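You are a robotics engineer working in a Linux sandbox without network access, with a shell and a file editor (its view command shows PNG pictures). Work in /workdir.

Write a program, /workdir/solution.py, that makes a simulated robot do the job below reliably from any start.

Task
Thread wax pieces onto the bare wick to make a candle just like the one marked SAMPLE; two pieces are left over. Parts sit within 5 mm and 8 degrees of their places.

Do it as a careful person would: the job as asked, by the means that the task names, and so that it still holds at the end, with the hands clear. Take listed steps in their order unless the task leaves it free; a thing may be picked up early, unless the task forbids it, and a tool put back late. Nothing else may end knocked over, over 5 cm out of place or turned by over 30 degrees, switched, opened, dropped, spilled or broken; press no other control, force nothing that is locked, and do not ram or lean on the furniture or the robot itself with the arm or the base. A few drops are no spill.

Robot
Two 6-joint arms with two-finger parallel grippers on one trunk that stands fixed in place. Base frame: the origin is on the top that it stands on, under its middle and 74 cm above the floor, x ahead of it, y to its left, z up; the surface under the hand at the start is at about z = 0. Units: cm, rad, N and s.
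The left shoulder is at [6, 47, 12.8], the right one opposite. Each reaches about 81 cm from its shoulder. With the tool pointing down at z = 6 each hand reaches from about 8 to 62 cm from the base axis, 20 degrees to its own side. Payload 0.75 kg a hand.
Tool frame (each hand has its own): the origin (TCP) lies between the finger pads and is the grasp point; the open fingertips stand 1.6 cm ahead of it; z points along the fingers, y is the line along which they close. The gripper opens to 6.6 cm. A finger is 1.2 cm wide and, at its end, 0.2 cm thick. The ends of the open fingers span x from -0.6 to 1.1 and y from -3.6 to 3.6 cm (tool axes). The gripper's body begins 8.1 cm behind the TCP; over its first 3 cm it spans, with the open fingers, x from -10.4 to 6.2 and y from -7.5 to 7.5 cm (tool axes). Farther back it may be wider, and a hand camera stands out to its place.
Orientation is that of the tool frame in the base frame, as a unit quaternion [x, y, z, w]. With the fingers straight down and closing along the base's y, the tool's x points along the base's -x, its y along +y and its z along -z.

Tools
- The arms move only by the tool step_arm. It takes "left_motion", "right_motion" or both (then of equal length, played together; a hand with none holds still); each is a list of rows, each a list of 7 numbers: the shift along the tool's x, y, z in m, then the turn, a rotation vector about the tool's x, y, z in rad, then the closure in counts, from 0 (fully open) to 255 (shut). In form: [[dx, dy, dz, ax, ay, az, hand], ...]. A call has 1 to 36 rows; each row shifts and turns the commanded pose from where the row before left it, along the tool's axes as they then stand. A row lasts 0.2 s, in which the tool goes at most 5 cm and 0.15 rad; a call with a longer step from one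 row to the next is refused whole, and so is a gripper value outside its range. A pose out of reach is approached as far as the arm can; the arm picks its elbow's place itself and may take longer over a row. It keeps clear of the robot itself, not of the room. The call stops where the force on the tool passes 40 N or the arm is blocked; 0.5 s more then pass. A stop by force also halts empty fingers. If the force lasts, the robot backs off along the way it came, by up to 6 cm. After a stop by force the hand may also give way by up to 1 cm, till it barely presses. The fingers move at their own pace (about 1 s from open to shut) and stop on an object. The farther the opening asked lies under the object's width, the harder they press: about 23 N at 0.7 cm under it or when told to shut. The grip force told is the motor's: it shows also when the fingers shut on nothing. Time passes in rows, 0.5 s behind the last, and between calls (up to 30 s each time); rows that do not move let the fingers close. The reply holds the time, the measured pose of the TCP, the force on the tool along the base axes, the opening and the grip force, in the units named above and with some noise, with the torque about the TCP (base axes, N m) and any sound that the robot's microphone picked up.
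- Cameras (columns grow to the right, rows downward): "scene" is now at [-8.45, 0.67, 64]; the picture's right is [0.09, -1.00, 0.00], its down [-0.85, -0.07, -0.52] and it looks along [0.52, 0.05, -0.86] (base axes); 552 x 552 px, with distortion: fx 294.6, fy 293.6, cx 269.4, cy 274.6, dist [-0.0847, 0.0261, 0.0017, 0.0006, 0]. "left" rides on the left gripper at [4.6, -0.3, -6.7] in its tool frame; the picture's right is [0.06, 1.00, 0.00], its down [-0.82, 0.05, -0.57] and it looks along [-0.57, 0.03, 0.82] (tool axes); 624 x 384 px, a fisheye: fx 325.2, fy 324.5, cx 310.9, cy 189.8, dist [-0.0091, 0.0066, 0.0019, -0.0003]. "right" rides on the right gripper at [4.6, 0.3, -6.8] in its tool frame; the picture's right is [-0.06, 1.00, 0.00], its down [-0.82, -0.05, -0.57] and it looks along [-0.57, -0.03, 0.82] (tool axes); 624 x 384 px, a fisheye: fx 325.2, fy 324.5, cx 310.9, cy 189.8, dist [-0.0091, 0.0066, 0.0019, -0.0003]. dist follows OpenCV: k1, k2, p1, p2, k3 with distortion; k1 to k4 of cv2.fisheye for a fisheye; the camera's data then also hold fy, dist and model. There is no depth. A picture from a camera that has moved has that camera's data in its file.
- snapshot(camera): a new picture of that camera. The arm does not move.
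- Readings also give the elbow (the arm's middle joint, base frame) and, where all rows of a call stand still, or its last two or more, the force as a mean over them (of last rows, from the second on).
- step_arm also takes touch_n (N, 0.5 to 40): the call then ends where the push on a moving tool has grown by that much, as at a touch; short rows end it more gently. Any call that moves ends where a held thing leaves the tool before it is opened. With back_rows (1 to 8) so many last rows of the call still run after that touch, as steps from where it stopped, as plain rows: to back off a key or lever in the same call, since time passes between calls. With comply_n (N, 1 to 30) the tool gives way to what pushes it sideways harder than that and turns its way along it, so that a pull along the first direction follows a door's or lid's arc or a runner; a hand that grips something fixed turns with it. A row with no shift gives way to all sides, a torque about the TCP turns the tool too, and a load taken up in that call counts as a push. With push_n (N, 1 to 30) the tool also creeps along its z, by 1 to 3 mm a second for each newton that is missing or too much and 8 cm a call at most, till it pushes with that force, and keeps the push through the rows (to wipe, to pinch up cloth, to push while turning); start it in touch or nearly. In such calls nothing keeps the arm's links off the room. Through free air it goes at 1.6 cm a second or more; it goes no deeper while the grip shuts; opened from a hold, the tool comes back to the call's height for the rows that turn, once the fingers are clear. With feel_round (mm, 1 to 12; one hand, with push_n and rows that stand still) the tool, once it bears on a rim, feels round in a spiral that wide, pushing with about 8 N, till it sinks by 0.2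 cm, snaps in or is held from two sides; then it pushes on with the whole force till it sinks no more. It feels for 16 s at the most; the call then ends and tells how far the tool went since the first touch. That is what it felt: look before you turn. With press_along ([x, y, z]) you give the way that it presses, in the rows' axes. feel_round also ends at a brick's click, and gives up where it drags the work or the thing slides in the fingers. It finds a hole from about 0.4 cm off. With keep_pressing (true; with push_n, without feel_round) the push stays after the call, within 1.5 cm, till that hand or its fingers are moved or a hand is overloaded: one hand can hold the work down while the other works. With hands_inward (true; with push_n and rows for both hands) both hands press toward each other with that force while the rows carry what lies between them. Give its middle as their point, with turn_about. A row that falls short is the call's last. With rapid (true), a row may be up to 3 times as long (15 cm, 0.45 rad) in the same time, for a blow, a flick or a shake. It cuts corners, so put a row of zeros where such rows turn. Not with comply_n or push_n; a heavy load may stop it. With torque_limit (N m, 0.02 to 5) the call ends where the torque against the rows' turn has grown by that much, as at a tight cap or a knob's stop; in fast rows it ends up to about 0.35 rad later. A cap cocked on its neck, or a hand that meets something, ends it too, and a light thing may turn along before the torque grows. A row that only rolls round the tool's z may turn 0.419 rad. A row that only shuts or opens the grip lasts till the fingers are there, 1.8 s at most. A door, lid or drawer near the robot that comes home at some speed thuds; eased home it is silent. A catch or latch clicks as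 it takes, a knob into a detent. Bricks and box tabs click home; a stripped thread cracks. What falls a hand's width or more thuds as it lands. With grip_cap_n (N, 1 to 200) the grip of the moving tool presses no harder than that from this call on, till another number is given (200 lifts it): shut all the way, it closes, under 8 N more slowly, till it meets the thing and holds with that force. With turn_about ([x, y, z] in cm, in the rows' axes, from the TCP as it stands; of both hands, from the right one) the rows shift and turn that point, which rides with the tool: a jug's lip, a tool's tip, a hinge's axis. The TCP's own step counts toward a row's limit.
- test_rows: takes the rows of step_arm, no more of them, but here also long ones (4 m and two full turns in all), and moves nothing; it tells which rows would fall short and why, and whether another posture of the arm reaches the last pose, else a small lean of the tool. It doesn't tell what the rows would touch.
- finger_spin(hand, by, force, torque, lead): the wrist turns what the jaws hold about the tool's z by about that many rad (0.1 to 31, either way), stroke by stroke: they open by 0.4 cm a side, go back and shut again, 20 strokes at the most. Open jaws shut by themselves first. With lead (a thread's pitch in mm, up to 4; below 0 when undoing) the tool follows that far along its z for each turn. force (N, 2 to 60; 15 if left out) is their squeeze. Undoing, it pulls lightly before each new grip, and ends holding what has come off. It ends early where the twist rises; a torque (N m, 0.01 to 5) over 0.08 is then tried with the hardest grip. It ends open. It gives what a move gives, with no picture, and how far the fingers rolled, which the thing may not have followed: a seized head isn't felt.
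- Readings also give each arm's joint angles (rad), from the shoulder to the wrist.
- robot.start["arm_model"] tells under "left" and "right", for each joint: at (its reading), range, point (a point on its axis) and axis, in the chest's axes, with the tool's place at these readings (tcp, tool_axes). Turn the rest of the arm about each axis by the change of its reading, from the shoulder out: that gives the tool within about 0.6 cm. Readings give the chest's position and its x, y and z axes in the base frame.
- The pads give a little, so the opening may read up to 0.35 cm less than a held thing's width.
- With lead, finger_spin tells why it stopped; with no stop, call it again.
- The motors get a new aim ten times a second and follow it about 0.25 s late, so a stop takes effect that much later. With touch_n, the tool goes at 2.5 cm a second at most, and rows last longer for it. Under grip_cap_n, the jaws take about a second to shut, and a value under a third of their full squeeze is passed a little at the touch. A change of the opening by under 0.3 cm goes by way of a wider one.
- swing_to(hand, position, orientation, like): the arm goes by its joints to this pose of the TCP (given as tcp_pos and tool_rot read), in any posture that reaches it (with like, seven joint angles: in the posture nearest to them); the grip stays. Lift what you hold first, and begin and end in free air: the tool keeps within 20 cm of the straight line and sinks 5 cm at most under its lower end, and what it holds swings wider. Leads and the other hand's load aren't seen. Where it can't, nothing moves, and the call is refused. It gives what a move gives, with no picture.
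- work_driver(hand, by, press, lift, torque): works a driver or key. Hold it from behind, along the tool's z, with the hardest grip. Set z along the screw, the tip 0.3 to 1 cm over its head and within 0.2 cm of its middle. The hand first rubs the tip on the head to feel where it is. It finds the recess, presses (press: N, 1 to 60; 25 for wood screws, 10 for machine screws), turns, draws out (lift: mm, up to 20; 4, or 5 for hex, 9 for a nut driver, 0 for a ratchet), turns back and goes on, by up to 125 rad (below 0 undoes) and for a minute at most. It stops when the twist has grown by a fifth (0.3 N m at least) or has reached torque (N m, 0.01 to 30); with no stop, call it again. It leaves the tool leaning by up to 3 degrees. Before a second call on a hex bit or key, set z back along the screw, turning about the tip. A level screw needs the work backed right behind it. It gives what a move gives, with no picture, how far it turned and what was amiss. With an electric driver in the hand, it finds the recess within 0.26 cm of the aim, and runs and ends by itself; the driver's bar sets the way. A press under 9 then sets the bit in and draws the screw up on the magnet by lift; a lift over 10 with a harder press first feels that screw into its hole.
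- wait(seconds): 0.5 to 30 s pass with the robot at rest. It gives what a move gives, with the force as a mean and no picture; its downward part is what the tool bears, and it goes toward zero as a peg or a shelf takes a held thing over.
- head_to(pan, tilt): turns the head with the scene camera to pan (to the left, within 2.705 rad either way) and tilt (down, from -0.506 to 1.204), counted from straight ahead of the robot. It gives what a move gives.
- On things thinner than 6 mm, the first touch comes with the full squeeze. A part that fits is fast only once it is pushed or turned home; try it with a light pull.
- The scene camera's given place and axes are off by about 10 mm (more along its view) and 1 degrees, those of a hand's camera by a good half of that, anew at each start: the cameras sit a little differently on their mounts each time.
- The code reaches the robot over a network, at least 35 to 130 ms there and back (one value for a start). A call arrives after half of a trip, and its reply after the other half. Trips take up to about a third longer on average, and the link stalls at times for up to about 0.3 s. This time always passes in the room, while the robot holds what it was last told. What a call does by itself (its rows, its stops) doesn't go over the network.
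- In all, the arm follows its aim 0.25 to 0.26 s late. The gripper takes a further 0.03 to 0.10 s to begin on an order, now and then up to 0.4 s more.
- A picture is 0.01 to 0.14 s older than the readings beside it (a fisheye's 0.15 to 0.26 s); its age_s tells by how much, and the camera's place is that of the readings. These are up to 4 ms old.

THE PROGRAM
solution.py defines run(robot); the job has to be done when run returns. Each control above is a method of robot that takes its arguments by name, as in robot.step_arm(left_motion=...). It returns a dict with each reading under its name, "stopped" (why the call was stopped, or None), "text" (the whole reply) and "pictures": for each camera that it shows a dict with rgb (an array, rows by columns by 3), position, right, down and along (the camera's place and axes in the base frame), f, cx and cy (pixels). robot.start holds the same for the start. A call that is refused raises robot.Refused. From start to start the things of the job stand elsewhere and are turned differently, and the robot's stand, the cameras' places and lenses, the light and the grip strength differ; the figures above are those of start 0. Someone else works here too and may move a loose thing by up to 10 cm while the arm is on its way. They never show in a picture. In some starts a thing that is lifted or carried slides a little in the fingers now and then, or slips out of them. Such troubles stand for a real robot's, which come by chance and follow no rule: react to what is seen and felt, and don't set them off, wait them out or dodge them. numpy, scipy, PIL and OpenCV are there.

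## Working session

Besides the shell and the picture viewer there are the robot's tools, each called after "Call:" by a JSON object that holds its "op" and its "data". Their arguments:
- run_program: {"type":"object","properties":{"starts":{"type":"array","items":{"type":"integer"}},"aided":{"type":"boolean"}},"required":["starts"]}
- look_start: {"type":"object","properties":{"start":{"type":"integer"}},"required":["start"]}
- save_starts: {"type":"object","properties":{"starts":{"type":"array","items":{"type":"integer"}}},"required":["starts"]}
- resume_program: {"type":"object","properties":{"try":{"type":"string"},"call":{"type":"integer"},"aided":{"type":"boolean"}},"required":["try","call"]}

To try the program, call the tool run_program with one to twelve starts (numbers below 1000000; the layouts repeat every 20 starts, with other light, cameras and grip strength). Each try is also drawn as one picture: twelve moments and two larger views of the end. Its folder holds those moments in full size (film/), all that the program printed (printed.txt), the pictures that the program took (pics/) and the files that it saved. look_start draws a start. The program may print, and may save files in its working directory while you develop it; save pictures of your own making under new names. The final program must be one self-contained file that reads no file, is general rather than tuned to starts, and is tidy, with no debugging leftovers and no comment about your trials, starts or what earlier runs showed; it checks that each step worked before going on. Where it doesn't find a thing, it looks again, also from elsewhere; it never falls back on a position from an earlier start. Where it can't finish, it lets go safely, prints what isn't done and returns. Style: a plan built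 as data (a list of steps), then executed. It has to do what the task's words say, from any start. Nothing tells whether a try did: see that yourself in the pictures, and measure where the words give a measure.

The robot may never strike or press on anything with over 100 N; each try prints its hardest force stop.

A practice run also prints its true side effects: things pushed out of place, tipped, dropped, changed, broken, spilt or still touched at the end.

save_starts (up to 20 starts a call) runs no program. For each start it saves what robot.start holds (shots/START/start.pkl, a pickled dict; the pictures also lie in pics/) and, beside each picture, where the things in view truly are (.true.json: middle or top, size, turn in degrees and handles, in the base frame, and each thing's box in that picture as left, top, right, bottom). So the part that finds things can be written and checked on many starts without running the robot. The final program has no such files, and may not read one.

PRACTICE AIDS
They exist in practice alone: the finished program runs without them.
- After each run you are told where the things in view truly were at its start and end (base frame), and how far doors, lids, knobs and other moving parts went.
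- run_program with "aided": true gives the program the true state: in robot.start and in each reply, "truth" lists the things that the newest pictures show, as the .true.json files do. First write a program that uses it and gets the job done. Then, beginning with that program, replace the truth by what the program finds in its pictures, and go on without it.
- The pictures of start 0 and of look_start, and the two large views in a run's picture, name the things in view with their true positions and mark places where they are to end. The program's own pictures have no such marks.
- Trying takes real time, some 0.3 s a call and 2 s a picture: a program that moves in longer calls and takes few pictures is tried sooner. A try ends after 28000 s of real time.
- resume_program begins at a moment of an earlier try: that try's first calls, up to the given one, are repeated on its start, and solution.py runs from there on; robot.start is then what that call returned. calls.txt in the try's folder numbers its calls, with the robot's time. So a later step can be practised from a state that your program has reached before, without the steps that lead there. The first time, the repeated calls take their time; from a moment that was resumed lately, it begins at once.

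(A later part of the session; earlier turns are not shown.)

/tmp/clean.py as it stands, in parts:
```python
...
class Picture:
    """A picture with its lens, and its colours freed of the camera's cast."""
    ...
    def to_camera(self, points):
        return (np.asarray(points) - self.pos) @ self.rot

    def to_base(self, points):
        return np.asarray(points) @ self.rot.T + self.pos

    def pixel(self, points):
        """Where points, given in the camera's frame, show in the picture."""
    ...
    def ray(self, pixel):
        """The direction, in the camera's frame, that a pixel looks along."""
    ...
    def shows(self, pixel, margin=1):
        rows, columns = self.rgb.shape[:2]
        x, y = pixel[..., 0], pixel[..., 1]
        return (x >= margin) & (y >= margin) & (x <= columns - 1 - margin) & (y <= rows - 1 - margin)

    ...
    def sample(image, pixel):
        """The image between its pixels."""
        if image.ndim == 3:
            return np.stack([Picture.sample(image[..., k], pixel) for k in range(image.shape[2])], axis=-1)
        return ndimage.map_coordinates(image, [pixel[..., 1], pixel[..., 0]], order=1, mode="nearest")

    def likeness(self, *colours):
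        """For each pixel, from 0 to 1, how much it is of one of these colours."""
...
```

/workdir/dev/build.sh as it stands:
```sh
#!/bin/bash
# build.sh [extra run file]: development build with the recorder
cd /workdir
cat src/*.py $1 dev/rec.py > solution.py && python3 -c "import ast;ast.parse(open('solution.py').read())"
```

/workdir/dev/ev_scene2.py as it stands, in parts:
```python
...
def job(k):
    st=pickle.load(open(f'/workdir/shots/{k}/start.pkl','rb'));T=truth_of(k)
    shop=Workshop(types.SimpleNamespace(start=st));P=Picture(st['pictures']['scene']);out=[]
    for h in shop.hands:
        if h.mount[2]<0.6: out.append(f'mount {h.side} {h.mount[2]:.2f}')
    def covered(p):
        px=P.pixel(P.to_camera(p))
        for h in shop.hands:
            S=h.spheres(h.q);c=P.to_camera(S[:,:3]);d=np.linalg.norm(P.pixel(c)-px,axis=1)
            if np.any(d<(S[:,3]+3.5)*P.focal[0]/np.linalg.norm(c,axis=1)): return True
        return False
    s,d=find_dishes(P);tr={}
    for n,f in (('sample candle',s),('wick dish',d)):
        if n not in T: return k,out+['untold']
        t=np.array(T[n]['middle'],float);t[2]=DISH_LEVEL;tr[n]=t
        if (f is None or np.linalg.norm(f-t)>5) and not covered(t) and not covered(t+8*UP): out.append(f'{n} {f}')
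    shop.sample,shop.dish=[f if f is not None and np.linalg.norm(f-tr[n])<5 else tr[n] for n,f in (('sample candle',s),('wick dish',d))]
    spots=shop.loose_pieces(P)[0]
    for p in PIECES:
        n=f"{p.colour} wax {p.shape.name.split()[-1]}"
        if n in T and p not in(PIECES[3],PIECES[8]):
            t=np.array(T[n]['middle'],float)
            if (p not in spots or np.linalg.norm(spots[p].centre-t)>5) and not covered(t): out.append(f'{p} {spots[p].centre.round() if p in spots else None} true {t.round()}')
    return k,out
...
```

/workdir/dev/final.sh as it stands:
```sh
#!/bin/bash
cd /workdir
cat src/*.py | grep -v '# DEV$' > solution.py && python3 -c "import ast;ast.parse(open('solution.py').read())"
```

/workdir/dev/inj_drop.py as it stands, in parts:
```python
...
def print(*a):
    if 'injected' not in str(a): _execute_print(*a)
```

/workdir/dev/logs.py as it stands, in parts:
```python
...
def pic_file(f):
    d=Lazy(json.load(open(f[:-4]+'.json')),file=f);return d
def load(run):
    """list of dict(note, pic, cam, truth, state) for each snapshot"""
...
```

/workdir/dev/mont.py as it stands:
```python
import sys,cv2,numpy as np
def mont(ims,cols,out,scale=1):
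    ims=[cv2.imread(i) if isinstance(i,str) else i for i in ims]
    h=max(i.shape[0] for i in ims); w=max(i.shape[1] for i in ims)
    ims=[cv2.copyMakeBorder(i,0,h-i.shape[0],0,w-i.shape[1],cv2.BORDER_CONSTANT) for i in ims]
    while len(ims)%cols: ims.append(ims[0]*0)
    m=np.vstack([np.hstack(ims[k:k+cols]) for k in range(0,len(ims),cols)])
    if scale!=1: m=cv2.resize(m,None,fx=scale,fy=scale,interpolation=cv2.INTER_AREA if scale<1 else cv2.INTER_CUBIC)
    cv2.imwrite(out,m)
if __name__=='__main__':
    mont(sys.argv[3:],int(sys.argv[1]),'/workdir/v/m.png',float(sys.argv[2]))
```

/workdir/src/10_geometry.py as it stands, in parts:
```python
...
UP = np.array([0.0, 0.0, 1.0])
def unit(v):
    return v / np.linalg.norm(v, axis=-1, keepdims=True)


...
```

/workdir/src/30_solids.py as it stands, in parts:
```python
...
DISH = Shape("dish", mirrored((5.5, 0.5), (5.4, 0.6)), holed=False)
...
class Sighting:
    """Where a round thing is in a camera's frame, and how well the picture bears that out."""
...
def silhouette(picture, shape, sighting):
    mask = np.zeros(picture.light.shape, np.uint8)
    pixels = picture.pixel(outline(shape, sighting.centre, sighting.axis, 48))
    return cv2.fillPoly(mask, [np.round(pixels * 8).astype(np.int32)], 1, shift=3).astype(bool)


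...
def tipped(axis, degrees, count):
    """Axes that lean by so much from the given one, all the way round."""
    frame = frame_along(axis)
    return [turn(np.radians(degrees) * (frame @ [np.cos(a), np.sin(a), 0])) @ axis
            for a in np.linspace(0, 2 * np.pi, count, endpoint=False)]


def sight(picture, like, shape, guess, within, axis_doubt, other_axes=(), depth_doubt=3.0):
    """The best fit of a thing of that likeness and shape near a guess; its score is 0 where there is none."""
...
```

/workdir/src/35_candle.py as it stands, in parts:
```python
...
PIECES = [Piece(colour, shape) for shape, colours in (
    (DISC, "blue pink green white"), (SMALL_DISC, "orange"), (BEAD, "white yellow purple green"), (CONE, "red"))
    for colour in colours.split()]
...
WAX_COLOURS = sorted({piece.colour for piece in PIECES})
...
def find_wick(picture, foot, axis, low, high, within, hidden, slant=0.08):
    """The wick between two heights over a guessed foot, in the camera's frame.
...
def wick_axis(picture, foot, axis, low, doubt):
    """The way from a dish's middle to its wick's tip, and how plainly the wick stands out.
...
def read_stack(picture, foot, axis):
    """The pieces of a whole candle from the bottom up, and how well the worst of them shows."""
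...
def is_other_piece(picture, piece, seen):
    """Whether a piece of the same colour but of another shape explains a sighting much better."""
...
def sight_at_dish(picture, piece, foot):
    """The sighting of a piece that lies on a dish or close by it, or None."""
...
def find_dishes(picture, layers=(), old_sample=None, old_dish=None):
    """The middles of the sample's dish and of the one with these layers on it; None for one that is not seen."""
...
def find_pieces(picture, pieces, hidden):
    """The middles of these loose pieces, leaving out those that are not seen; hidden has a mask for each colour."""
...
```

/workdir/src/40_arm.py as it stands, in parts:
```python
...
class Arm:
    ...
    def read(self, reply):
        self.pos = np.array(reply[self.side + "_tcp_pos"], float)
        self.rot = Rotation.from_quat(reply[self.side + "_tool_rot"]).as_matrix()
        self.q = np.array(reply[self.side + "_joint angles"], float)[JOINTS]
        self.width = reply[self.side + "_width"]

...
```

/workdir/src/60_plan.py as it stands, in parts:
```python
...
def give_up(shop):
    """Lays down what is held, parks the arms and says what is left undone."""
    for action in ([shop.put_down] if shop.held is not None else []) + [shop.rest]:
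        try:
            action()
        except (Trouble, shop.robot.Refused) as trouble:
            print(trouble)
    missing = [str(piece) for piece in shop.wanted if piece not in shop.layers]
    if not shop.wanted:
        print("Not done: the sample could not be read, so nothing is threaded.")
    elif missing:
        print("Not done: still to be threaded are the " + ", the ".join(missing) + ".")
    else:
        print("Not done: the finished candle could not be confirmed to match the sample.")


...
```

View /workdir/v/m.png

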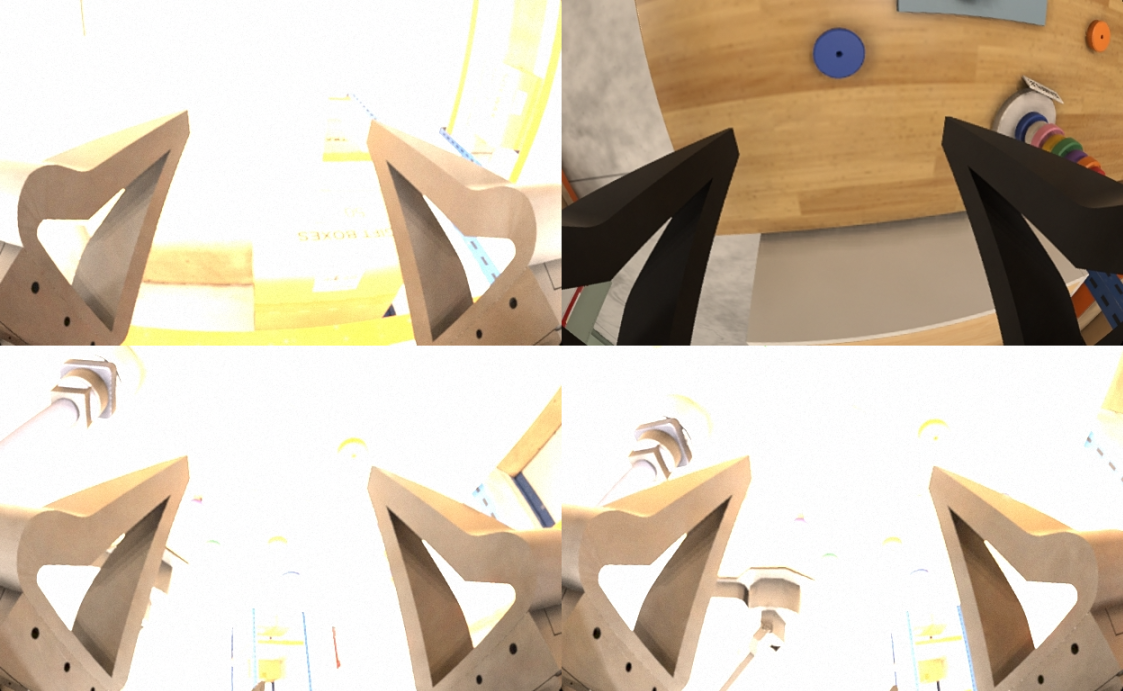

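```bash
cd /workdir/dev; sed -i "s/\['middle'\]/['centre']/g" ev_scene2.py; nproc; time python ev_scene2.py 2>&1 | tail -40
```

```text
2
153 ['mount left 0.38']
real	0m57.747s
user	1m49.765s
sys	0m2.954s
```

```bash
cd /workdir/dev; cat > extremes.py <<'E'
from logs import *; from lib import *
R=[]
for d in glob.glob('/workdir/shots/*'):
    k=int(d.split('/')[-1]);s=pickle.load(open(d+'/start.pkl','rb'))
    for c in('left','right','scene'):
        P=Picture(s['pictures'][c]);g=P.rgb.mean(2)
        grid=np.mgrid[15:50:0.7,-35:35:0.7,0:1].reshape(3,-1).T;loc=P.to_camera(grid)
        at=P.pixel(loc[loc[:,2]>0.5*np.linalg.norm(loc,axis=1)]);at=at[P.shows(at)]
        col=P.sample(P.rgb,at);col=col[col.max(1)>50]
        if len(col)<50: continue
        hp=g-cv2.medianBlur(g,3);noise=np.percentile(np.abs(hp[g>60]),75)
        g1=np.hypot(*np.gradient(cv2.GaussianBlur(g,(0,0),.5)));g2=np.hypot(*np.gradient(cv2.GaussianBlur(g,(0,0),2)))
        m=g2>np.percentile(g2,99);sharp=np.percentile(g1[m],90)/np.percentile(g2[m],90)
        R.append((k,c,np.median(col[:,0]),P.cast[0],P.cast[1],noise,sharp))
for j,n in enumerate(('bright','cast r','cast b','noise','sharp')):
    for cams in(('left','right'),('scene',)):
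        r=sorted((x for x in R if x[1] in cams),key=lambda x:x[2+j])
        f=lambda x:f'{x[0]}{x[1][0]}:{x[2+j]:.2f}'
        print(n,cams[0][0],'low',*map(f,r[:5]),'| med',f(r[len(r)//2]),'| high',*map(f,r[-5:]))
E
python extremes.py
```

```text
bright l low 33l:106.94 2010r:110.00 2037l:126.99 2077l:128.87 17l:129.43 | med 2063l:171.10 | high 2006l:227.91 2113l:229.09 1173l:232.99 2033l:239.77 153l:254.06
bright s low 2016s:110.36 2004s:116.47 1073s:117.11 2023s:118.38 2092s:120.70 | med 2058s:142.23 | high 1093s:167.12 153s:169.04 2118s:172.62 0s:181.36 2104s:229.77
cast r l low 1073r:-0.11 45l:-0.06 32l:-0.05 1133l:-0.04 2080r:-0.03 | med 2003r:0.05 | high 41l:0.12 2101r:0.12 22r:0.13 2088l:0.13 34l:0.22
cast r s low 2081s:-0.04 2018s:-0.03 2109s:-0.02 7s:-0.02 2095s:0.00 | med 50s:0.05 | high 2042s:0.10 20s:0.10 2043s:0.11 2118s:0.12 52s:0.21
cast b l low 34l:-0.21 2101r:-0.17 10r:-0.15 39l:-0.15 1002l:-0.15 | med 48r:-0.09 | high 2080r:-0.02 45l:-0.02 32l:-0.02 1073r:0.01 153l:0.16
cast b s low 52s:-0.19 2035s:-0.15 2021s:-0.14 2108s:-0.14 153s:-0.14 | med 44s:-0.09 | high 2031s:-0.05 1007s:-0.04 2093s:-0.04 38s:-0.03 2109s:-0.02
noise l low 10r:0.67 2094r:0.67 2100r:0.67 2031r:0.67 2035l:0.67 | med 2070r:0.67 | high 1r:1.00 2058l:1.00 34r:1.00 153r:1.00 153l:2.67
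noise s low 2094s:1.00 2100s:1.00 3s:1.00 2019s:1.00 2031s:1.00 | med 2092s:1.00 | high 58s:1.33 45s:1.33 2102s:1.33 34s:1.33 0s:1.33
sharp l low 2r:1.62 2050l:1.65 10r:1.68 2088l:1.69 2118l:1.70 | med 1093r:2.11 | high 2092r:2.59 2070l:2.59 22r:2.60 2022r:2.62 2041l:2.64
sharp s low 2003s:2.08 2015s:2.10 2014s:2.10 2042s:2.12 1000s:2.13 | med 2000s:2.42 | high 2075s:2.75 2072s:2.76 2026s:2.76 2037s:2.76 58s:2.79
```

```bash
cd /workdir; python - <<'E'
p='src/60_plan.py';s=open(p).read()
old='print("Not done: the sample could not be read, so nothing is threaded.")'
new='print("Not done: nothing is threaded, since the cameras did not make out both the wick and the sample.")'
assert old in s
open(p,'w').write(s.replace(old,new))
E
bash dev/build.sh; cat dev/summ.py
```

```text
import sys,glob,re
for d in sorted(glob.glob('/workdir/runs/%s_start*'%sys.argv[1]),key=lambda d:int(d.split('start')[1])):
    try: T=open(d+'/notes.txt').read().split('\n')
    except Exception: print(d,'no notes');continue
    piece='';per={};order=[]
    for l in T:
        if '== ' in l:
            piece=' '.join(l.split()[3:]);per.setdefault(piece,dict(g=0,m=0,t=0,c=0))
        for k,w in (('g',' miss '),('m',' measure '),('t','try on -0.35'),('c','grasp choice')):
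            if w in l: per[piece][k]+=1
    print(d.split('/')[-1],' '.join('%s:%d/%d/%d'%(p[:3],v['g'],v['m'],v['t']) for p,v in per.items() if p!='None'))
    for l in T:
        if 'TROUBLE' in l or 'Error' in l or 'lowering ended' in l: print('    ',l[:150])
```

Call:
{"op": "run_program", "data": {"starts": [2104,1008,2110,2068,2033,1173,2010,2016,1073,2088], "aided": true}}

```text
start 2104: the program ran to its end; ended at 565 s after 344 calls; force stops 0; side effects: none; picture: runs/036_start2104/film.png
truly, at the start (base frame, cm): wick dish middle [32.3, 1.0, 8.9], turned -44.0 degrees; blue wax disc middle [49.3, 14.6, 0.8], turned 162.0 degrees; white wax bead middle [34.9, -13.8, 2.0], turned -37.0 degrees; pink wax disc middle [24.0, 16.3, 1.7], turned 106.0 degrees; yellow wax bead middle [16.8, 4.8, 1.1], turned -87.0 degrees; green wax disc middle [40.0, 32.0, 1.4], turned 79.0 degrees; purple wax bead middle [31.2, -24.3, 2.0], turned 3.0 degrees; orange wax disc middle [46.1, -32.2, 0.8], turned 68.0 degrees; red wax cone middle [13.9, 21.9, 1.1], turned -1.0 degrees; white wax disc middle [37.9, 14.6, 1.7], turned -90.0 degrees; wax board middle [31.5, 21.0, 0.5], turned -90.0 degrees; colour board middle [30.8, -20.2, 0.5], turned -88.0 degrees; green wax bead middle [24.7, -26.9, 2.0], turned -88.0 degrees; sample candle middle [54.6, -17.3, 8.9], turned -122.0 degrees
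truly, at the end (base frame, cm): wick dish middle [32.3, 1.0, 8.9], turned -44.0 degrees; blue wax disc middle [32.2, 1.0, 2.5], turned 172.0 degrees; white wax bead middle [32.3, 1.0, 4.4], turned 6.0 degrees; pink wax disc middle [32.2, 1.0, 6.2], turned 151.0 degrees; yellow wax bead middle [32.2, 1.0, 8.1], turned -41.0 degrees; green wax disc middle [32.3, 1.0, 9.9], turned 104.0 degrees; purple wax bead middle [32.3, 0.9, 11.8], turned 70.0 degrees; orange wax disc middle [32.3, 1.0, 13.6], turned 136.0 degrees; red wax cone middle [32.2, 1.0, 15.5], turned 58.0 degrees; green wax bead middle [24.7, -26.9, 2.0], turned -88.0 degrees; wax board middle [31.5, 21.0, 0.5], turned -90.0 degrees; colour board middle [30.8, -20.2, 0.5], turned -88.0 degrees; white wax disc middle [37.9, 14.6, 1.7], turned -90.0 degrees; sample candle middle [54.6, -17.3, 8.9], turned -122.0 degrees
reach_round: the blue disc is not where it was
The candle matches the sample.

start 1008: the program ran to its end; ended at 612 s after 359 calls; force stops 0; side effects: none; picture: runs/036_start1008/film.png
truly, at the start (base frame, cm): wick dish middle [28.7, 4.5, 8.9], turned -5.0 degrees; blue wax disc middle [18.2, 16.5, 1.7], turned 54.0 degrees; white wax bead middle [4.8, 28.3, 1.1], turned 147.0 degrees; pink wax disc middle [14.7, 29.3, 1.3], turned -174.0 degrees; yellow wax bead middle [31.9, -5.2, 1.7], turned -8.0 degrees; green wax disc middle [29.3, 41.6, 0.8], turned -177.0 degrees; purple wax bead middle [26.5, -26.6, 2.0], turned 178.0 degrees; orange wax disc middle [16.7, 5.3, 0.8], turned -91.0 degrees; red wax cone middle [42.4, 12.3, 1.1], turned 140.0 degrees; sample candle middle [49.9, -0.2, 8.9], turned -86.0 degrees; colour board middle [24.2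, -16.9, 0.5], turned -84.0 degrees; white wax disc middle [32.9, 19.6, 1.7], turned -90.0 degrees; green wax bead middle [18.5, -23.9, 2.0], turned -84.0 degrees; wax board middle [26.5, 26.0, 0.5], turned -90.0 degrees
truly, at the end (base frame, cm): wick dish middle [28.7, 4.5, 8.9], turned -5.0 degrees; blue wax disc middle [28.8, 4.5, 2.5], turned 106.0 degrees; white wax bead middle [28.8, 4.4, 4.4], turned -92.0 degrees; pink wax disc middle [28.8, 4.5, 6.2], turned -68.0 degrees; yellow wax bead middle [28.8, 4.6, 8.1], turned -77.0 degrees; green wax disc middle [28.7, 4.6, 9.9], turned -167.0 degrees; purple wax bead middle [28.7, 4.4, 11.8], turned -89.0 degrees; orange wax disc middle [28.8, 4.5, 13.6], turned -108.0 degrees; red wax cone middle [28.8, 4.5, 15.5], turned 134.0 degrees; wax board middle [26.5, 26.0, 0.5], turned -90.0 degrees; green wax bead middle [18.5, -24.0, 2.0], turned -84.0 degrees; white wax disc middle [32.9, 19.6, 1.7], turned -90.0 degrees; colour board middle [24.2, -16.9, 0.5], turned -84.0 degrees
The candle matches the sample.

start 2110: the program ran to its end; ended at 575 s after 353 calls; force stops 0; side effects: none; picture: runs/036_start2110/film.png
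truly, at the start (base frame, cm): wick dish middle [17.9, -2.6, 8.9], turned -166.0 degrees; blue wax disc middle [31.5, -5.5, 0.8], turned -10.0 degrees; white wax bead middle [35.1, 23.9, 2.0], turned 55.0 degrees; pink wax disc middle [9.8, 18.4, 0.8], turned -33.0 degrees; yellow wax bead middle [38.1, -15.9, 1.7], turned 34.0 degrees; green wax disc middle [23.1, 35.0, 0.8], turned 152.0 degrees; purple wax bead middle [10.5, -22.8, 1.1], turned 156.0 degrees; orange wax disc middle [31.2, -42.8, 0.8], turned -78.0 degrees; red wax cone middle [40.5, -3.6, 1.1], turned -154.0 degrees; white wax disc middle [34.8, 9.8, 1.7], turned -93.0 degrees; wax board middle [28.7, 16.5, 0.5], turned -93.0 degrees; colour board middle [27.2, -24.9, 0.5], turned -90.0 degrees; green wax bead middle [20.7, -31.3, 2.0], turned -90.0 degrees; sample candle middle [50.2, -18.9, 8.9], turned -105.0 degrees
truly, at the end (base frame, cm): wick dish middle [18.0, -2.5, 8.9], turned -167.0 degrees; blue wax disc middle [17.9, -2.4, 2.5], turned -48.0 degrees; white wax bead middle [17.9, -2.6, 4.4], turned 59.0 degrees; pink wax disc middle [17.9, -2.6, 6.2], turned -70.0 degrees; yellow wax bead middle [18.0, -2.5, 8.1], turned 67.0 degrees; green wax disc middle [17.9, -2.5, 9.9], turned -159.0 degrees; purple wax bead middle [17.9, -2.5, 11.8], turned 109.0 degrees; orange wax disc middle [17.9, -2.5, 13.6], turned 38.0 degrees; red wax cone middle [17.9, -2.6, 15.5], turned -129.0 degrees; green wax bead middle [20.7, -31.3, 2.0], turned -90.0 degrees; colour board middle [27.2, -24.9, 0.5], turned -90.0 degrees; sample candle middle [50.2, -18.9, 8.9], turned -105.0 degrees; wax board middle [28.7, 16.5, 0.5], turned -93.0 degrees; white wax disc middle [34.8, 9.8, 1.7], turned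 -93.0 degrees
The candle matches the sample.

start 2068: the program ran to its end; ended at 617 s after 383 calls; force stops 0; side effects: none; picture: runs/036_start2068/film.png
truly, at the start (base frame, cm): wick dish middle [28.7, 4.5, 8.9], turned -5.0 degrees; blue wax disc middle [18.2, 16.5, 1.7], turned 54.0 degrees; white wax bead middle [4.8, 28.3, 1.1], turned 147.0 degrees; pink wax disc middle [14.7, 29.3, 1.3], turned -174.0 degrees; yellow wax bead middle [31.9, -5.2, 1.7], turned -7.0 degrees; green wax disc middle [29.3, 41.6, 0.8], turned -177.0 degrees; purple wax bead middle [26.5, -26.6, 2.0], turned 178.0 degrees; orange wax disc middle [16.7, 5.3, 0.8], turned -91.0 degrees; red wax cone middle [42.4, 12.3, 1.1], turned 140.0 degrees; white wax disc middle [32.9, 19.6, 1.7], turned -90.0 degrees; wax board middle [26.5, 26.0, 0.5], turned -90.0 degrees; colour board middle [24.2, -16.9, 0.5], turned -84.0 degrees; sample candle middle [49.9, -0.2, 8.9], turned -86.0 degrees; green wax bead middle [18.5, -23.9, 2.0], turned -84.0 degrees
truly, at the end (base frame, cm): wick dish middle [28.7, 4.5, 8.9], turned -5.0 degrees; blue wax disc middle [28.8, 4.5, 2.5], turned 118.0 degrees; white wax bead middle [28.8, 4.5, 4.4], turned -79.0 degrees; pink wax disc middle [28.8, 4.6, 6.2], turned 111.0 degrees; yellow wax bead middle [28.8, 4.5, 8.1], turned -73.0 degrees; green wax disc middle [28.8, 4.5, 9.9], turned 179.0 degrees; purple wax bead middle [28.7, 4.6, 11.8], turned -130.0 degrees; orange wax disc middle [28.8, 4.6, 13.6], turned -100.0 degrees; red wax cone middle [28.8, 4.6, 15.5], turned 100.0 degrees; wax board middle [26.5, 26.0, 0.5], turned -90.0 degrees; green wax bead middle [18.5, -24.0, 2.0], turned -84.0 degrees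; white wax disc middle [32.9, 19.6, 1.7], turned -90.0 degrees; colour board middle [24.1, -17.0, 0.5], turned -84.0 degrees
reach_round: the red cone is not where it was
The candle matches the sample.

start 2033: the program ran to its end; ended at 653 s after 395 calls; force stops 0; side effects: none; picture: runs/036_start2033/film.png
truly, at the start (base frame, cm): wick dish middle [22.7, -4.6, 8.9], turned -161.0 degrees; blue wax disc middle [40.7, -42.4, 0.8], turned 149.0 degrees; white wax bead middle [8.6, -16.9, 1.1], turned 176.0 degrees; pink wax disc middle [15.6, 26.7, 1.4], turned 132.0 degrees; yellow wax bead middle [32.3, -27.8, 2.0], turned -164.0 degrees; green wax disc middle [15.4, 9.7, 1.4], turned 69.0 degrees; purple wax bead middle [15.7, -22.0, 1.7], turned 28.0 degrees; orange wax disc middle [36.1, -4.0, 0.8], turned 94.0 degrees; red wax cone middle [1.5, 13.7, 1.1], turned 160.0 degrees; green wax bead middle [20.1, -32.4, 2.0], turned -90.0 degrees; colour board middle [26.5, -26.0, 0.5], turned -90.0 degrees; sample candle middle [50.4, -16.5, 8.9], turned -107.0 degrees; wax board middle [26.5, 16.0, 0.5], turned -90.0 degrees
truly, at the end (base frame, cm): wick dish middle [22.8, -4.6, 8.9], turned -162.0 degrees; blue wax disc middle [22.8, -4.5, 2.5], turned -103.0 degrees; white wax bead middle [22.8, -4.6, 4.4], turned 100.0 degrees; pink wax disc middle [22.7, -4.5, 6.2], turned 15.0 degrees; yellow wax bead middle [22.7, -4.5, 8.1], turned -173.0 degrees; green wax disc middle [22.7, -4.5, 9.9], turned -175.0 degrees; purple wax bead middle [22.9, -4.6, 11.8], turned 73.0 degrees; orange wax disc middle [22.8, -4.6, 13.6], turned 118.0 degrees; red wax cone middle [22.8, -4.6, 15.5], turned -132.0 degrees; green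 wax bead middle [20.1, -32.4, 2.0], turned -90.0 degrees; colour board middle [26.5, -26.0, 0.5], turned -90.0 degrees; sample candle middle [50.4, -16.5, 8.9], turned -107.0 degrees; wax board middle [26.5, 16.0, 0.5], turned -90.0 degrees; white wax disc middle [32.9, 9.6, 1.7], turned -90.0 degrees
reach_round: the pink disc has moved
reach_round: the left arm fell short (out of reach)
The candle matches the sample.

start 1173: the program ran to its end; ended at 596 s after 390 calls; force stops 0; side effects: none; picture: runs/036_start1173/film.png
truly, at the start (base frame, cm): wick dish middle [22.7, -4.6, 8.9], turned -161.0 degrees; blue wax disc middle [40.7, -42.4, 0.8], turned 149.0 degrees; white wax bead middle [8.6, -16.9, 1.1], turned 176.0 degrees; pink wax disc middle [15.6, 26.7, 1.4], turned 132.0 degrees; yellow wax bead middle [32.3, -27.8, 2.0], turned -164.0 degrees; green wax disc middle [15.4, 9.7, 1.4], turned 69.0 degrees; purple wax bead middle [15.7, -22.0, 1.7], turned 28.0 degrees; orange wax disc middle [36.1, -4.0, 0.8], turned 94.0 degrees; red wax cone middle [1.5, 13.7, 1.1], turned 160.0 degrees; green wax bead middle [20.1, -32.4, 2.0], turned -90.0 degrees; colour board middle [26.5, -26.0, 0.5], turned -90.0 degrees; sample candle middle [50.4, -16.5, 8.9], turned -107.0 degrees; wax board middle [26.5, 16.0, 0.5], turned -90.0 degrees; white wax disc middle [32.9, 9.6, 1.7], turned -90.0 degrees
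truly, at the end (base frame, cm): wick dish middle [22.9, -4.6, 8.9], turned -162.0 degrees; blue wax disc middle [22.7, -4.6, 2.5], turned -99.0 degrees; white wax bead middle [22.9, -4.6, 4.4], turned -149.0 degrees; pink wax disc middle [22.9, -4.6, 6.2], turned -91.0 degrees; yellow wax bead middle [23.0, -4.7, 8.1], turned -101.0 degrees; green wax disc middle [22.8, -4.7, 9.9], turned 43.0 degrees; purple wax bead middle [22.9, -4.7, 11.8], turned 76.0 degrees; orange wax disc middle [22.9, -4.7, 13.6], turned 117.0 degrees; red wax cone middle [22.8, -4.7, 15.5], turned 140.0 degrees; green wax bead middle [20.1, -32.4, 2.0], turned -90.0 degrees; colour board middle [26.5, -26.0, 0.5], turned -90.0 degrees; sample candle middle [50.4, -16.5, 8.9], turned -107.0 degrees; wax board middle [26.5, 16.0, 0.5], turned -90.0 degrees; white wax disc middle [32.9, 9.6, 1.7], turned -90.0 degrees
reach_round: the yellow bead is not where it was
The candle matches the sample.

start 2010: the program ran to its end; ended at 545 s after 347 calls; force stops 0; side effects: none; picture: runs/036_start2010/film.png
truly, at the start (base frame, cm): wick dish middle [17.9, -2.6, 8.9], turned -166.0 degrees; blue wax disc middle [31.5, -5.5, 0.8], turned -10.0 degrees; white wax bead middle [35.1, 23.9, 2.0], turned 55.0 degrees; pink wax disc middle [9.8, 18.4, 0.8], turned -33.0 degrees; yellow wax bead middle [38.1, -15.9, 1.7], turned 34.0 degrees; green wax disc middle [23.1, 35.0, 0.8], turned 152.0 degrees; purple wax bead middle [10.5, -22.8, 1.1], turned 156.0 degrees; orange wax disc middle [31.2, -42.8, 0.8], turned -78.0 degrees; red wax cone middle [40.5, -3.6, 1.1], turned -154.0 degrees; white wax disc middle [34.8, 9.8, 1.7], turned -93.0 degrees; wax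 board middle [28.7, 16.5, 0.5], turned -93.0 degrees; colour board middle [27.2, -24.9, 0.5], turned -90.0 degrees; green wax bead middle [20.7, -31.3, 2.0], turned -90.0 degrees; sample candle middle [50.2, -18.9, 8.9], turned -105.0 degrees
truly, at the end (base frame, cm): wick dish middle [17.9, -2.6, 8.9], turned -166.0 degrees; blue wax disc middle [18.0, -2.6, 2.5], turned -47.0 degrees; white wax bead middle [18.0, -2.7, 4.4], turned 57.0 degrees; pink wax disc middle [17.9, -2.7, 6.2], turned -71.0 degrees; yellow wax bead middle [18.0, -2.7, 8.1], turned 66.0 degrees; green wax disc middle [17.9, -2.7, 9.9], turned 144.0 degrees; purple wax bead middle [18.0, -2.7, 11.8], turned 106.0 degrees; orange wax disc middle [18.0, -2.7, 13.6], turned -57.0 degrees; red wax cone middle [18.0, -2.6, 15.5], turned -135.0 degrees; green wax bead middle [20.7, -31.4, 2.0], turned -90.0 degrees; colour board middle [27.1, -25.0, 0.5], turned -90.0 degrees; sample candle middle [50.2, -18.9, 8.9], turned -105.0 degrees; wax board middle [28.7, 16.5, 0.5], turned -93.0 degrees; white wax disc middle [34.8, 9.8, 1.7], turned -93.0 degrees
reach_round: the green disc is not where it was
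The candle matches the sample.

start 2016: the program ran to its end; ended at 605 s after 382 calls; force stops 0; side effects: none; picture: runs/036_start2016/film.png
truly, at the start (base frame, cm): wick dish middle [34.6, 1.3, 8.9], turned -5.0 degrees; blue wax disc middle [39.0, -9.8, 1.4], turned -22.0 degrees; white wax bead middle [23.7, 9.7, 1.6], turned -176.0 degrees; pink wax disc middle [19.6, 0.7, 0.8], turned -136.0 degrees; yellow wax bead middle [31.7, -39.6, 1.1], turned 155.0 degrees; green wax disc middle [13.7, 34.7, 0.8], turned -79.0 degrees; purple wax bead middle [11.2, -12.7, 1.1], turned 105.0 degrees; orange wax disc middle [45.2, 3.1, 0.8], turned 15.0 degrees; red wax cone middle [41.6, 38.2, 1.1], turned 116.0 degrees; white wax disc middle [38.9, 14.3, 1.7], turned -91.0 degrees; wax board middle [32.7, 20.8, 0.5], turned -91.0 degrees; colour board middle [31.5, -21.0, 0.5], turned -90.0 degrees; green wax bead middle [25.1, -27.4, 2.0], turned -90.0 degrees; sample candle middle [52.1, -18.6, 8.9], turned -94.0 degrees
truly, at the end (base frame, cm): wick dish middle [34.6, 1.3, 8.9], turned -5.0 degrees; blue wax disc middle [34.7, 1.4, 2.5], turned -24.0 degrees; white wax bead middle [34.6, 1.4, 4.4], turned -125.0 degrees; pink wax disc middle [34.6, 1.3, 6.2], turned -90.0 degrees; yellow wax bead middle [34.7, 1.4, 8.1], turned -88.0 degrees; green wax disc middle [34.6, 1.3, 9.9], turned 132.0 degrees; purple wax bead middle [34.6, 1.3, 11.8], turned 133.0 degrees; orange wax disc middle [34.7, 1.3, 13.6], turned 50.0 degrees; red wax cone middle [34.7, 1.4, 15.5], turned 127.0 degrees; green wax bead middle [25.1, -27.4, 2.0], turned -90.0 degrees; colour board middle [31.5, -21.0, 0.5], turned -90.0 degrees; wax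 board middle [32.7, 20.9, 0.5], turned -92.0 degrees; sample candle middle [52.1, -18.6, 8.9], turned -94.0 degrees; white wax disc middle [38.9, 14.3, 1.7], turned -92.0 degrees
reach_round: the left arm fell short (out of reach)
reach_round: the left arm fell short (out of reach)
The candle matches the sample.

start 1073: the program ran to its end; ended at 619 s after 386 calls; force stops 0; side effects: none; picture: runs/036_start1073/film.png
truly, at the start (base frame, cm): wick dish middle [22.7, -4.6, 8.9], turned -161.0 degrees; blue wax disc middle [40.7, -42.4, 0.8], turned 149.0 degrees; white wax bead middle [8.6, -16.9, 1.1], turned 176.0 degrees; pink wax disc middle [15.5, 26.7, 1.4], turned 132.0 degrees; yellow wax bead middle [32.3, -27.8, 2.0], turned -164.0 degrees; green wax disc middle [15.4, 9.7, 1.4], turned 69.0 degrees; purple wax bead middle [15.7, -22.0, 1.7], turned 28.0 degrees; orange wax disc middle [36.1, -4.0, 0.8], turned 94.0 degrees; red wax cone middle [1.5, 13.7, 1.1], turned 160.0 degrees; white wax disc middle [32.9, 9.6, 1.7], turned -90.0 degrees; green wax bead middle [20.1, -32.4, 2.0], turned -90.0 degrees; wax board middle [26.5, 16.0, 0.5], turned -90.0 degrees; colour board middle [26.5, -26.0, 0.5], turned -90.0 degrees; sample candle middle [50.4, -16.5, 8.9], turned -107.0 degrees
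truly, at the end (base frame, cm): wick dish middle [23.2, -4.5, 8.9], turned -165.0 degrees; blue wax disc middle [23.2, -4.5, 2.5], turned -103.0 degrees; white wax bead middle [23.3, -4.5, 4.4], turned 126.0 degrees; pink wax disc middle [23.2, -4.5, 6.2], turned -96.0 degrees; yellow wax bead middle [23.3, -4.5, 8.1], turned -169.0 degrees; green wax disc middle [23.1, -4.5, 9.9], turned 44.0 degrees; purple wax bead middle [23.3, -4.6, 11.8], turned 72.0 degrees; orange wax disc middle [23.3, -4.6, 13.6], turned 120.0 degrees; red wax cone middle [23.2, -4.5, 15.5], turned -128.0 degrees; green wax bead middle [20.1, -32.4, 2.0], turned -90.0 degrees; colour board middle [26.5, -26.0, 0.5], turned -90.0 degrees; sample candle middle [50.4, -16.5, 8.9], turned -107.0 degrees; wax board middle [26.5, 16.0, 0.5], turned -90.0 degrees; white wax disc middle [32.9, 9.6, 1.7], turned -90.0 degrees
The candle matches the sample.

start 2088: the program ran to its end; ended at 596 s after 369 calls; force stops 0; side effects: none; picture: runs/036_start2088/film.png
truly, at the start (base frame, cm): wick dish middle [28.7, 4.5, 8.9], turned -5.0 degrees; blue wax disc middle [18.2, 16.5, 1.7], turned 54.0 degrees; white wax bead middle [4.8, 28.3, 1.1], turned 147.0 degrees; pink wax disc middle [14.7, 29.3, 1.3], turned -174.0 degrees; yellow wax bead middle [31.9, -5.2, 1.7], turned -8.0 degrees; green wax disc middle [29.3, 41.6, 0.8], turned -177.0 degrees; purple wax bead middle [26.5, -26.6, 2.0], turned 178.0 degrees; orange wax disc middle [16.7, 5.3, 0.8], turned -91.0 degrees; red wax cone middle [42.4, 12.3, 1.1], turned 140.0 degrees; colour board middle [24.2, -16.9, 0.5], turned -84.0 degrees; white wax disc middle [32.9, 19.6, 1.7], turned -90.0 degrees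; sample candle middle [49.9, -0.2, 8.9], turned -86.0 degrees; wax board middle [26.5, 26.0, 0.5], turned -90.0 degrees; green wax bead middle [18.5, -23.9, 2.0], turned -84.0 degrees
truly, at the end (base frame, cm): wick dish middle [28.7, 4.5, 8.9], turned -5.0 degrees; blue wax disc middle [28.7, 4.4, 2.5], turned 118.0 degrees; white wax bead middle [28.6, 4.4, 4.4], turned 89.0 degrees; pink wax disc middle [28.6, 4.4, 6.2], turned 111.0 degrees; yellow wax bead middle [28.6, 4.4, 8.1], turned -76.0 degrees; green wax disc middle [28.6, 4.4, 9.9], turned -164.0 degrees; purple wax bead middle [28.6, 4.4, 11.8], turned -101.0 degrees; orange wax disc middle [28.6, 4.4, 13.6], turned -101.0 degrees; red wax cone middle [28.6, 4.4, 15.5], turned 136.0 degrees; wax board middle [26.5, 26.0, 0.5], turned -90.0 degrees; green wax bead middle [18.5, -24.0, 2.0], turned -84.0 degrees; white wax disc middle [32.9, 19.6, 1.7], turned -90.0 degrees; colour board middle [24.2, -16.9, 0.5], turned -84.0 degrees
The candle matches the sample.
```

```bash
cd /workdir; ls runs | awk -F_ '{a[$1]=a[$1]" "$2} END{for(k in a) print k,a[k]}' | sort | sed 's/start//g' | tail -22; cat dev/inj_drop.py; for d in runs/02[2-6]_* runs/029_* runs/03[0-5]_*; do echo "$d: $(wc -l < $d/printed.txt) $(tail -1 $d/printed.txt | cut -c1-110)"; done
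```

```text
007  0 1
008  0 1
009  0 2 4 5
010  2
011  1 10 11 3 5 6 8 9
012  8
013  11 13 14 15 17 19 6 7 8 9
014  5
015  5
016  10 12 13 14 15 16 17 18 19 3 7 8
017  0 10 12 13 14 17 18 7
019  102 103 104 105 107 108 109 110 111 113 115 119
020  100 101 105 106 112 114 116 117 118 120 121 122
021  120 123 124 125 126 127 128 129 130 131 132 133
022  0 12 17 3 6 9
023  10 14 17 19 2 5
024  1 10 11 16 4 7
025  13 15 18 2 8
026  13 15 2 3 6 9
027  134 135 136 137 138 139 140 141 142 143
028  144 145 146 147 148 149 150 151 152 153
036  1008 1073 1173 2010 2016 2033 2068 2088 2104 2110


_carry, _dropped = Workshop.carry, set()


def carry(self, piece):
    if (id(self), piece) in _dropped:
        return _carry(self, piece)
    _dropped.add((id(self), piece))
    hand = self.grasp.hand
    rng = np.random.default_rng(int(abs(hand.pos[0]) * 1e4))
    self.heading, self.tip = self.choose_heading(piece), self.expected_tip()
    self.over_wick, self.carries = True, self.carries + 1
    path = self.route(hand, *self.level_pose(piece, self.tip + WATCH_GAP * UP, self.heading), TRAVEL_HEIGHT)
    k = int(rng.integers(int(len(path) * 0.55) if rng.random() < 0.7 else 1, len(path)))
    rows = hand.rows(path[:k + 2][:36])
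    for row in rows[-2:]:
        row[-1] = 0
    reply = self.robot.step_arm(**{hand.side + "_motion": rows})
    hand.read(reply)
    hand.aim_at_reading()
    hand.set_width(0)
    note("INJECT drop", piece, k, len(path), hand.pos)
    raise Trouble("injected")


Workshop.carry = carry
_execute_print = print
def print(*a):
    if 'injected' not in str(a): _execute_print(*a)
runs/022_start0: 4 The candle matches the sample.
runs/022_start12: 1 The candle matches the sample.
runs/022_start17: 10 Not done: still to be threaded are the blue disc, the white bead, the pink disc, the yellow bead, the green di
runs/022_start3: 9 The candle matches the sample.
runs/022_start6: 2 The candle matches the sample.
runs/022_start9: 1 The candle matches the sample.
runs/023_start10: 14 Not done: still to be threaded are the white bead, the pink disc, the yellow bead, the green disc, the purple 
runs/023_start14: 2 The candle matches the sample.
runs/023_start17: 2 The candle matches the sample.
runs/023_start19: 3 The candle matches the sample.
runs/023_start2: 14 Not done: still to be threaded are the green disc, the purple bead, the orange small disc, the red cone.
runs/023_start5: 1 The candle matches the sample.
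runs/024_start1: 1 The candle matches the sample.
runs/024_start10: 3 The candle matches the sample.
runs/024_start11: 2 The candle matches the sample.
runs/024_start16: 2 The candle matches the sample.
runs/024_start4: 2 The candle matches the sample.
runs/024_start7: 1 The candle matches the sample.
runs/025_start13: 15 Not done: still to be threaded are the white bead, the pink disc, the yellow bead, the green disc, the purple 
runs/025_start15: 7 The candle matches the sample.
runs/025_start18: 3 The candle matches the sample.
runs/025_start2: 16 Not done: still to be threaded are the white bead, the pink disc, the yellow bead, the green disc, the purple 
runs/025_start8: 2 The candle matches the sample.
runs/026_start13: 4 The candle matches the sample.
runs/026_start15: 2 The candle matches the sample.
runs/026_start2: 2 The candle matches the sample.
runs/026_start3: 2 The candle matches the sample.
runs/026_start6: 2 The candle matches the sample.
runs/026_start9: 2 The candle matches the sample.
runs/029_*:  
runs/03[0-5]_*:  bash: runs/029_*/printed.txt: No such file or directory
tail: cannot open 'runs/029_*/printed.txt' for reading: No such file or directory
bash: runs/03[0-5]_*/printed.txt: No such file or directory
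tail: cannot open 'runs/03[0-5]_*/printed.txt' for reading: No such file or directory
```

```bash
cd /workdir/dev; cat > fuzz.py <<'E'
from logs import *; from lib import *
import traceback, warnings, collections, time
from multiprocessing import Pool
warnings.simplefilter('ignore')
files=sorted(glob.glob('/workdir/runs/036_*/pics/*.png')+glob.glob('/workdir/runs/028_start153/pics/*.png'))
def job(seed):
    rng=np.random.default_rng(seed);out=[]
    f=files[rng.integers(len(files))];d=dict(pic_file(f));rgb=pic_file(f)['rgb'].copy()
    kind=rng.integers(8)
    if kind==0: rgb[:]=0
    if kind==1: rgb[:]=255
    d['rgb']=rgb
    P=Picture(d)
    def place():
        if rng.random()<0.2: return rng.normal(size=3)*rng.choice([2,10,30])
        px=rng.uniform(-80,[rgb.shape[1]+80,rgb.shape[0]+80]);return P.ray(px)*rng.choice([4,6,8,12,20,35,60])
    piece=PIECES[rng.integers(len(PIECES))];ax=unit(rng.normal(size=3)) if rng.random()<.5 else UP@P.rot
    like=P.likeness(piece.colour);c=place()
    tests={'sight':lambda:sight(P,like,piece.shape,Sighting(c,ax),3,.3,tipped(ax,25,2)),
      'half':lambda:sight(P,like,replace(piece.shape,half=unit(np.cross(ax,c))),Sighting(c,ax),2.5,.01,depth_doubt=1.),
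      'dish':lambda:sight(P,P.likeness('white'),DISH,Sighting(c,ax),5,.05),
      'wick':lambda:find_wick(P,c,ax,rng.uniform(.9,13.9),16.5,1.7,np.zeros(P.light.shape,bool)),
      'axis':lambda:wick_axis(P,c,ax,rng.uniform(.9,13.9),.3),
      'other':lambda:is_other_piece(P,piece,Sighting(c,ax)),
      'sil':lambda:silhouette(P,piece.shape,Sighting(c,ax)),
      'dishes':lambda:find_dishes(P),
      'pieces':lambda:find_pieces(P,PIECES,{k:np.zeros(P.light.shape,bool) for k in WAX_COLOURS})}
    if seed%6==0: tests['stack']=lambda:read_stack(P,c,ax)
    if seed%12==1: tests['atdish']=lambda:sight_at_dish(P,piece,P.to_base(c))
    for n,t in tests.items():
        t0=time.time()
        try: t()
        except Exception as e:
            tb=traceback.extract_tb(e.__traceback__);own=[x for x in tb if '/src/' in x.filename][-1]
            out.append((n,type(e).__name__,own.name,own.lineno,str(e)[:70],c.round(1).tolist(),int(kind)))
        if time.time()-t0>20: out.append((n,'slow','',0,'',c.round(1).tolist(),int(kind)))
    return out
import resource; resource.setrlimit(resource.RLIMIT_AS,(6<<30,6<<30))
with Pool(2) as p: R=[o for r in p.map(job,range(int(sys.argv[1]),int(sys.argv[2])),4) for o in r]
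G=collections.defaultdict(list)
for o in R: G[o[:4]].append(o[4:])
for k,v in G.items(): print(k,len(v),v[:2])
print('done',len(R))
E
time python fuzz.py 0 400 2>&1 | tail -30
```

```text
('dish', 'MemoryError', 'filled', 95) 8 [('Unable to allocate 63.0 GiB for an array with shape (130023, 130023) a', [-4.3, -0.7, 4.1], 0), ('Unable to allocate 10.5 GiB for an array with shape (53199, 53199) and', [3.0, 5.6, 4.8], 6)]
('dish', 'ValueError', 'filled', 95) 3 [('array is too big; `arr.size * arr.dtype.itemsize` is larger than the m', [-4.1, 0.7, 4.3], 3), ('array is too big; `arr.size * arr.dtype.itemsize` is larger than the m', [-6.7, -0.6, 4.3], 0)]
('sight', 'MemoryError', 'likely_places', 185) 1 [('Unable to allocate 1.20 GiB for an array with shape (17921, 17921) and', [-6.7, -0.6, 4.3], 0)]
('other', 'MemoryError', 'find_hole', 118) 2 [('Unable to allocate 7.07 GiB for an array with shape (949248501,) and d', [3.7, 1.1, 0.5], 3), ('Unable to allocate 28.9 GiB for an array with shape (62263, 62263) and', [-5.2, 0.1, -1.4], 4)]
('sight', 'MemoryError', 'filled', 95) 1 [('Unable to allocate 2.49 GiB for an array with shape (25837, 25837) and', [4.2, -2.6, 3.5], 0)]
('atdish', 'slow', '', 0) 1 [('', [2.6, -1.8, 2.4], 2)]
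done 16
real	4m25.944s
user	8m11.271s
sys	0m21.920s
```

```bash
cd /workdir; bash dev/final.sh; diff solution.py dev/solution_027.py; grep -nE "DEV|note\(|open\(|truth|pickle" solution.py; md5sum solution.py; cp solution.py dev/solution_037.py
```

```text
1838c1838
<         print("Not done: nothing is threaded, since the cameras did not make out both the wick and the sample.")
---
>         print("Not done: the sample could not be read, so nothing is threaded.")
e45c534b6dd1d1d9d9abcb84f460b272  solution.py
```

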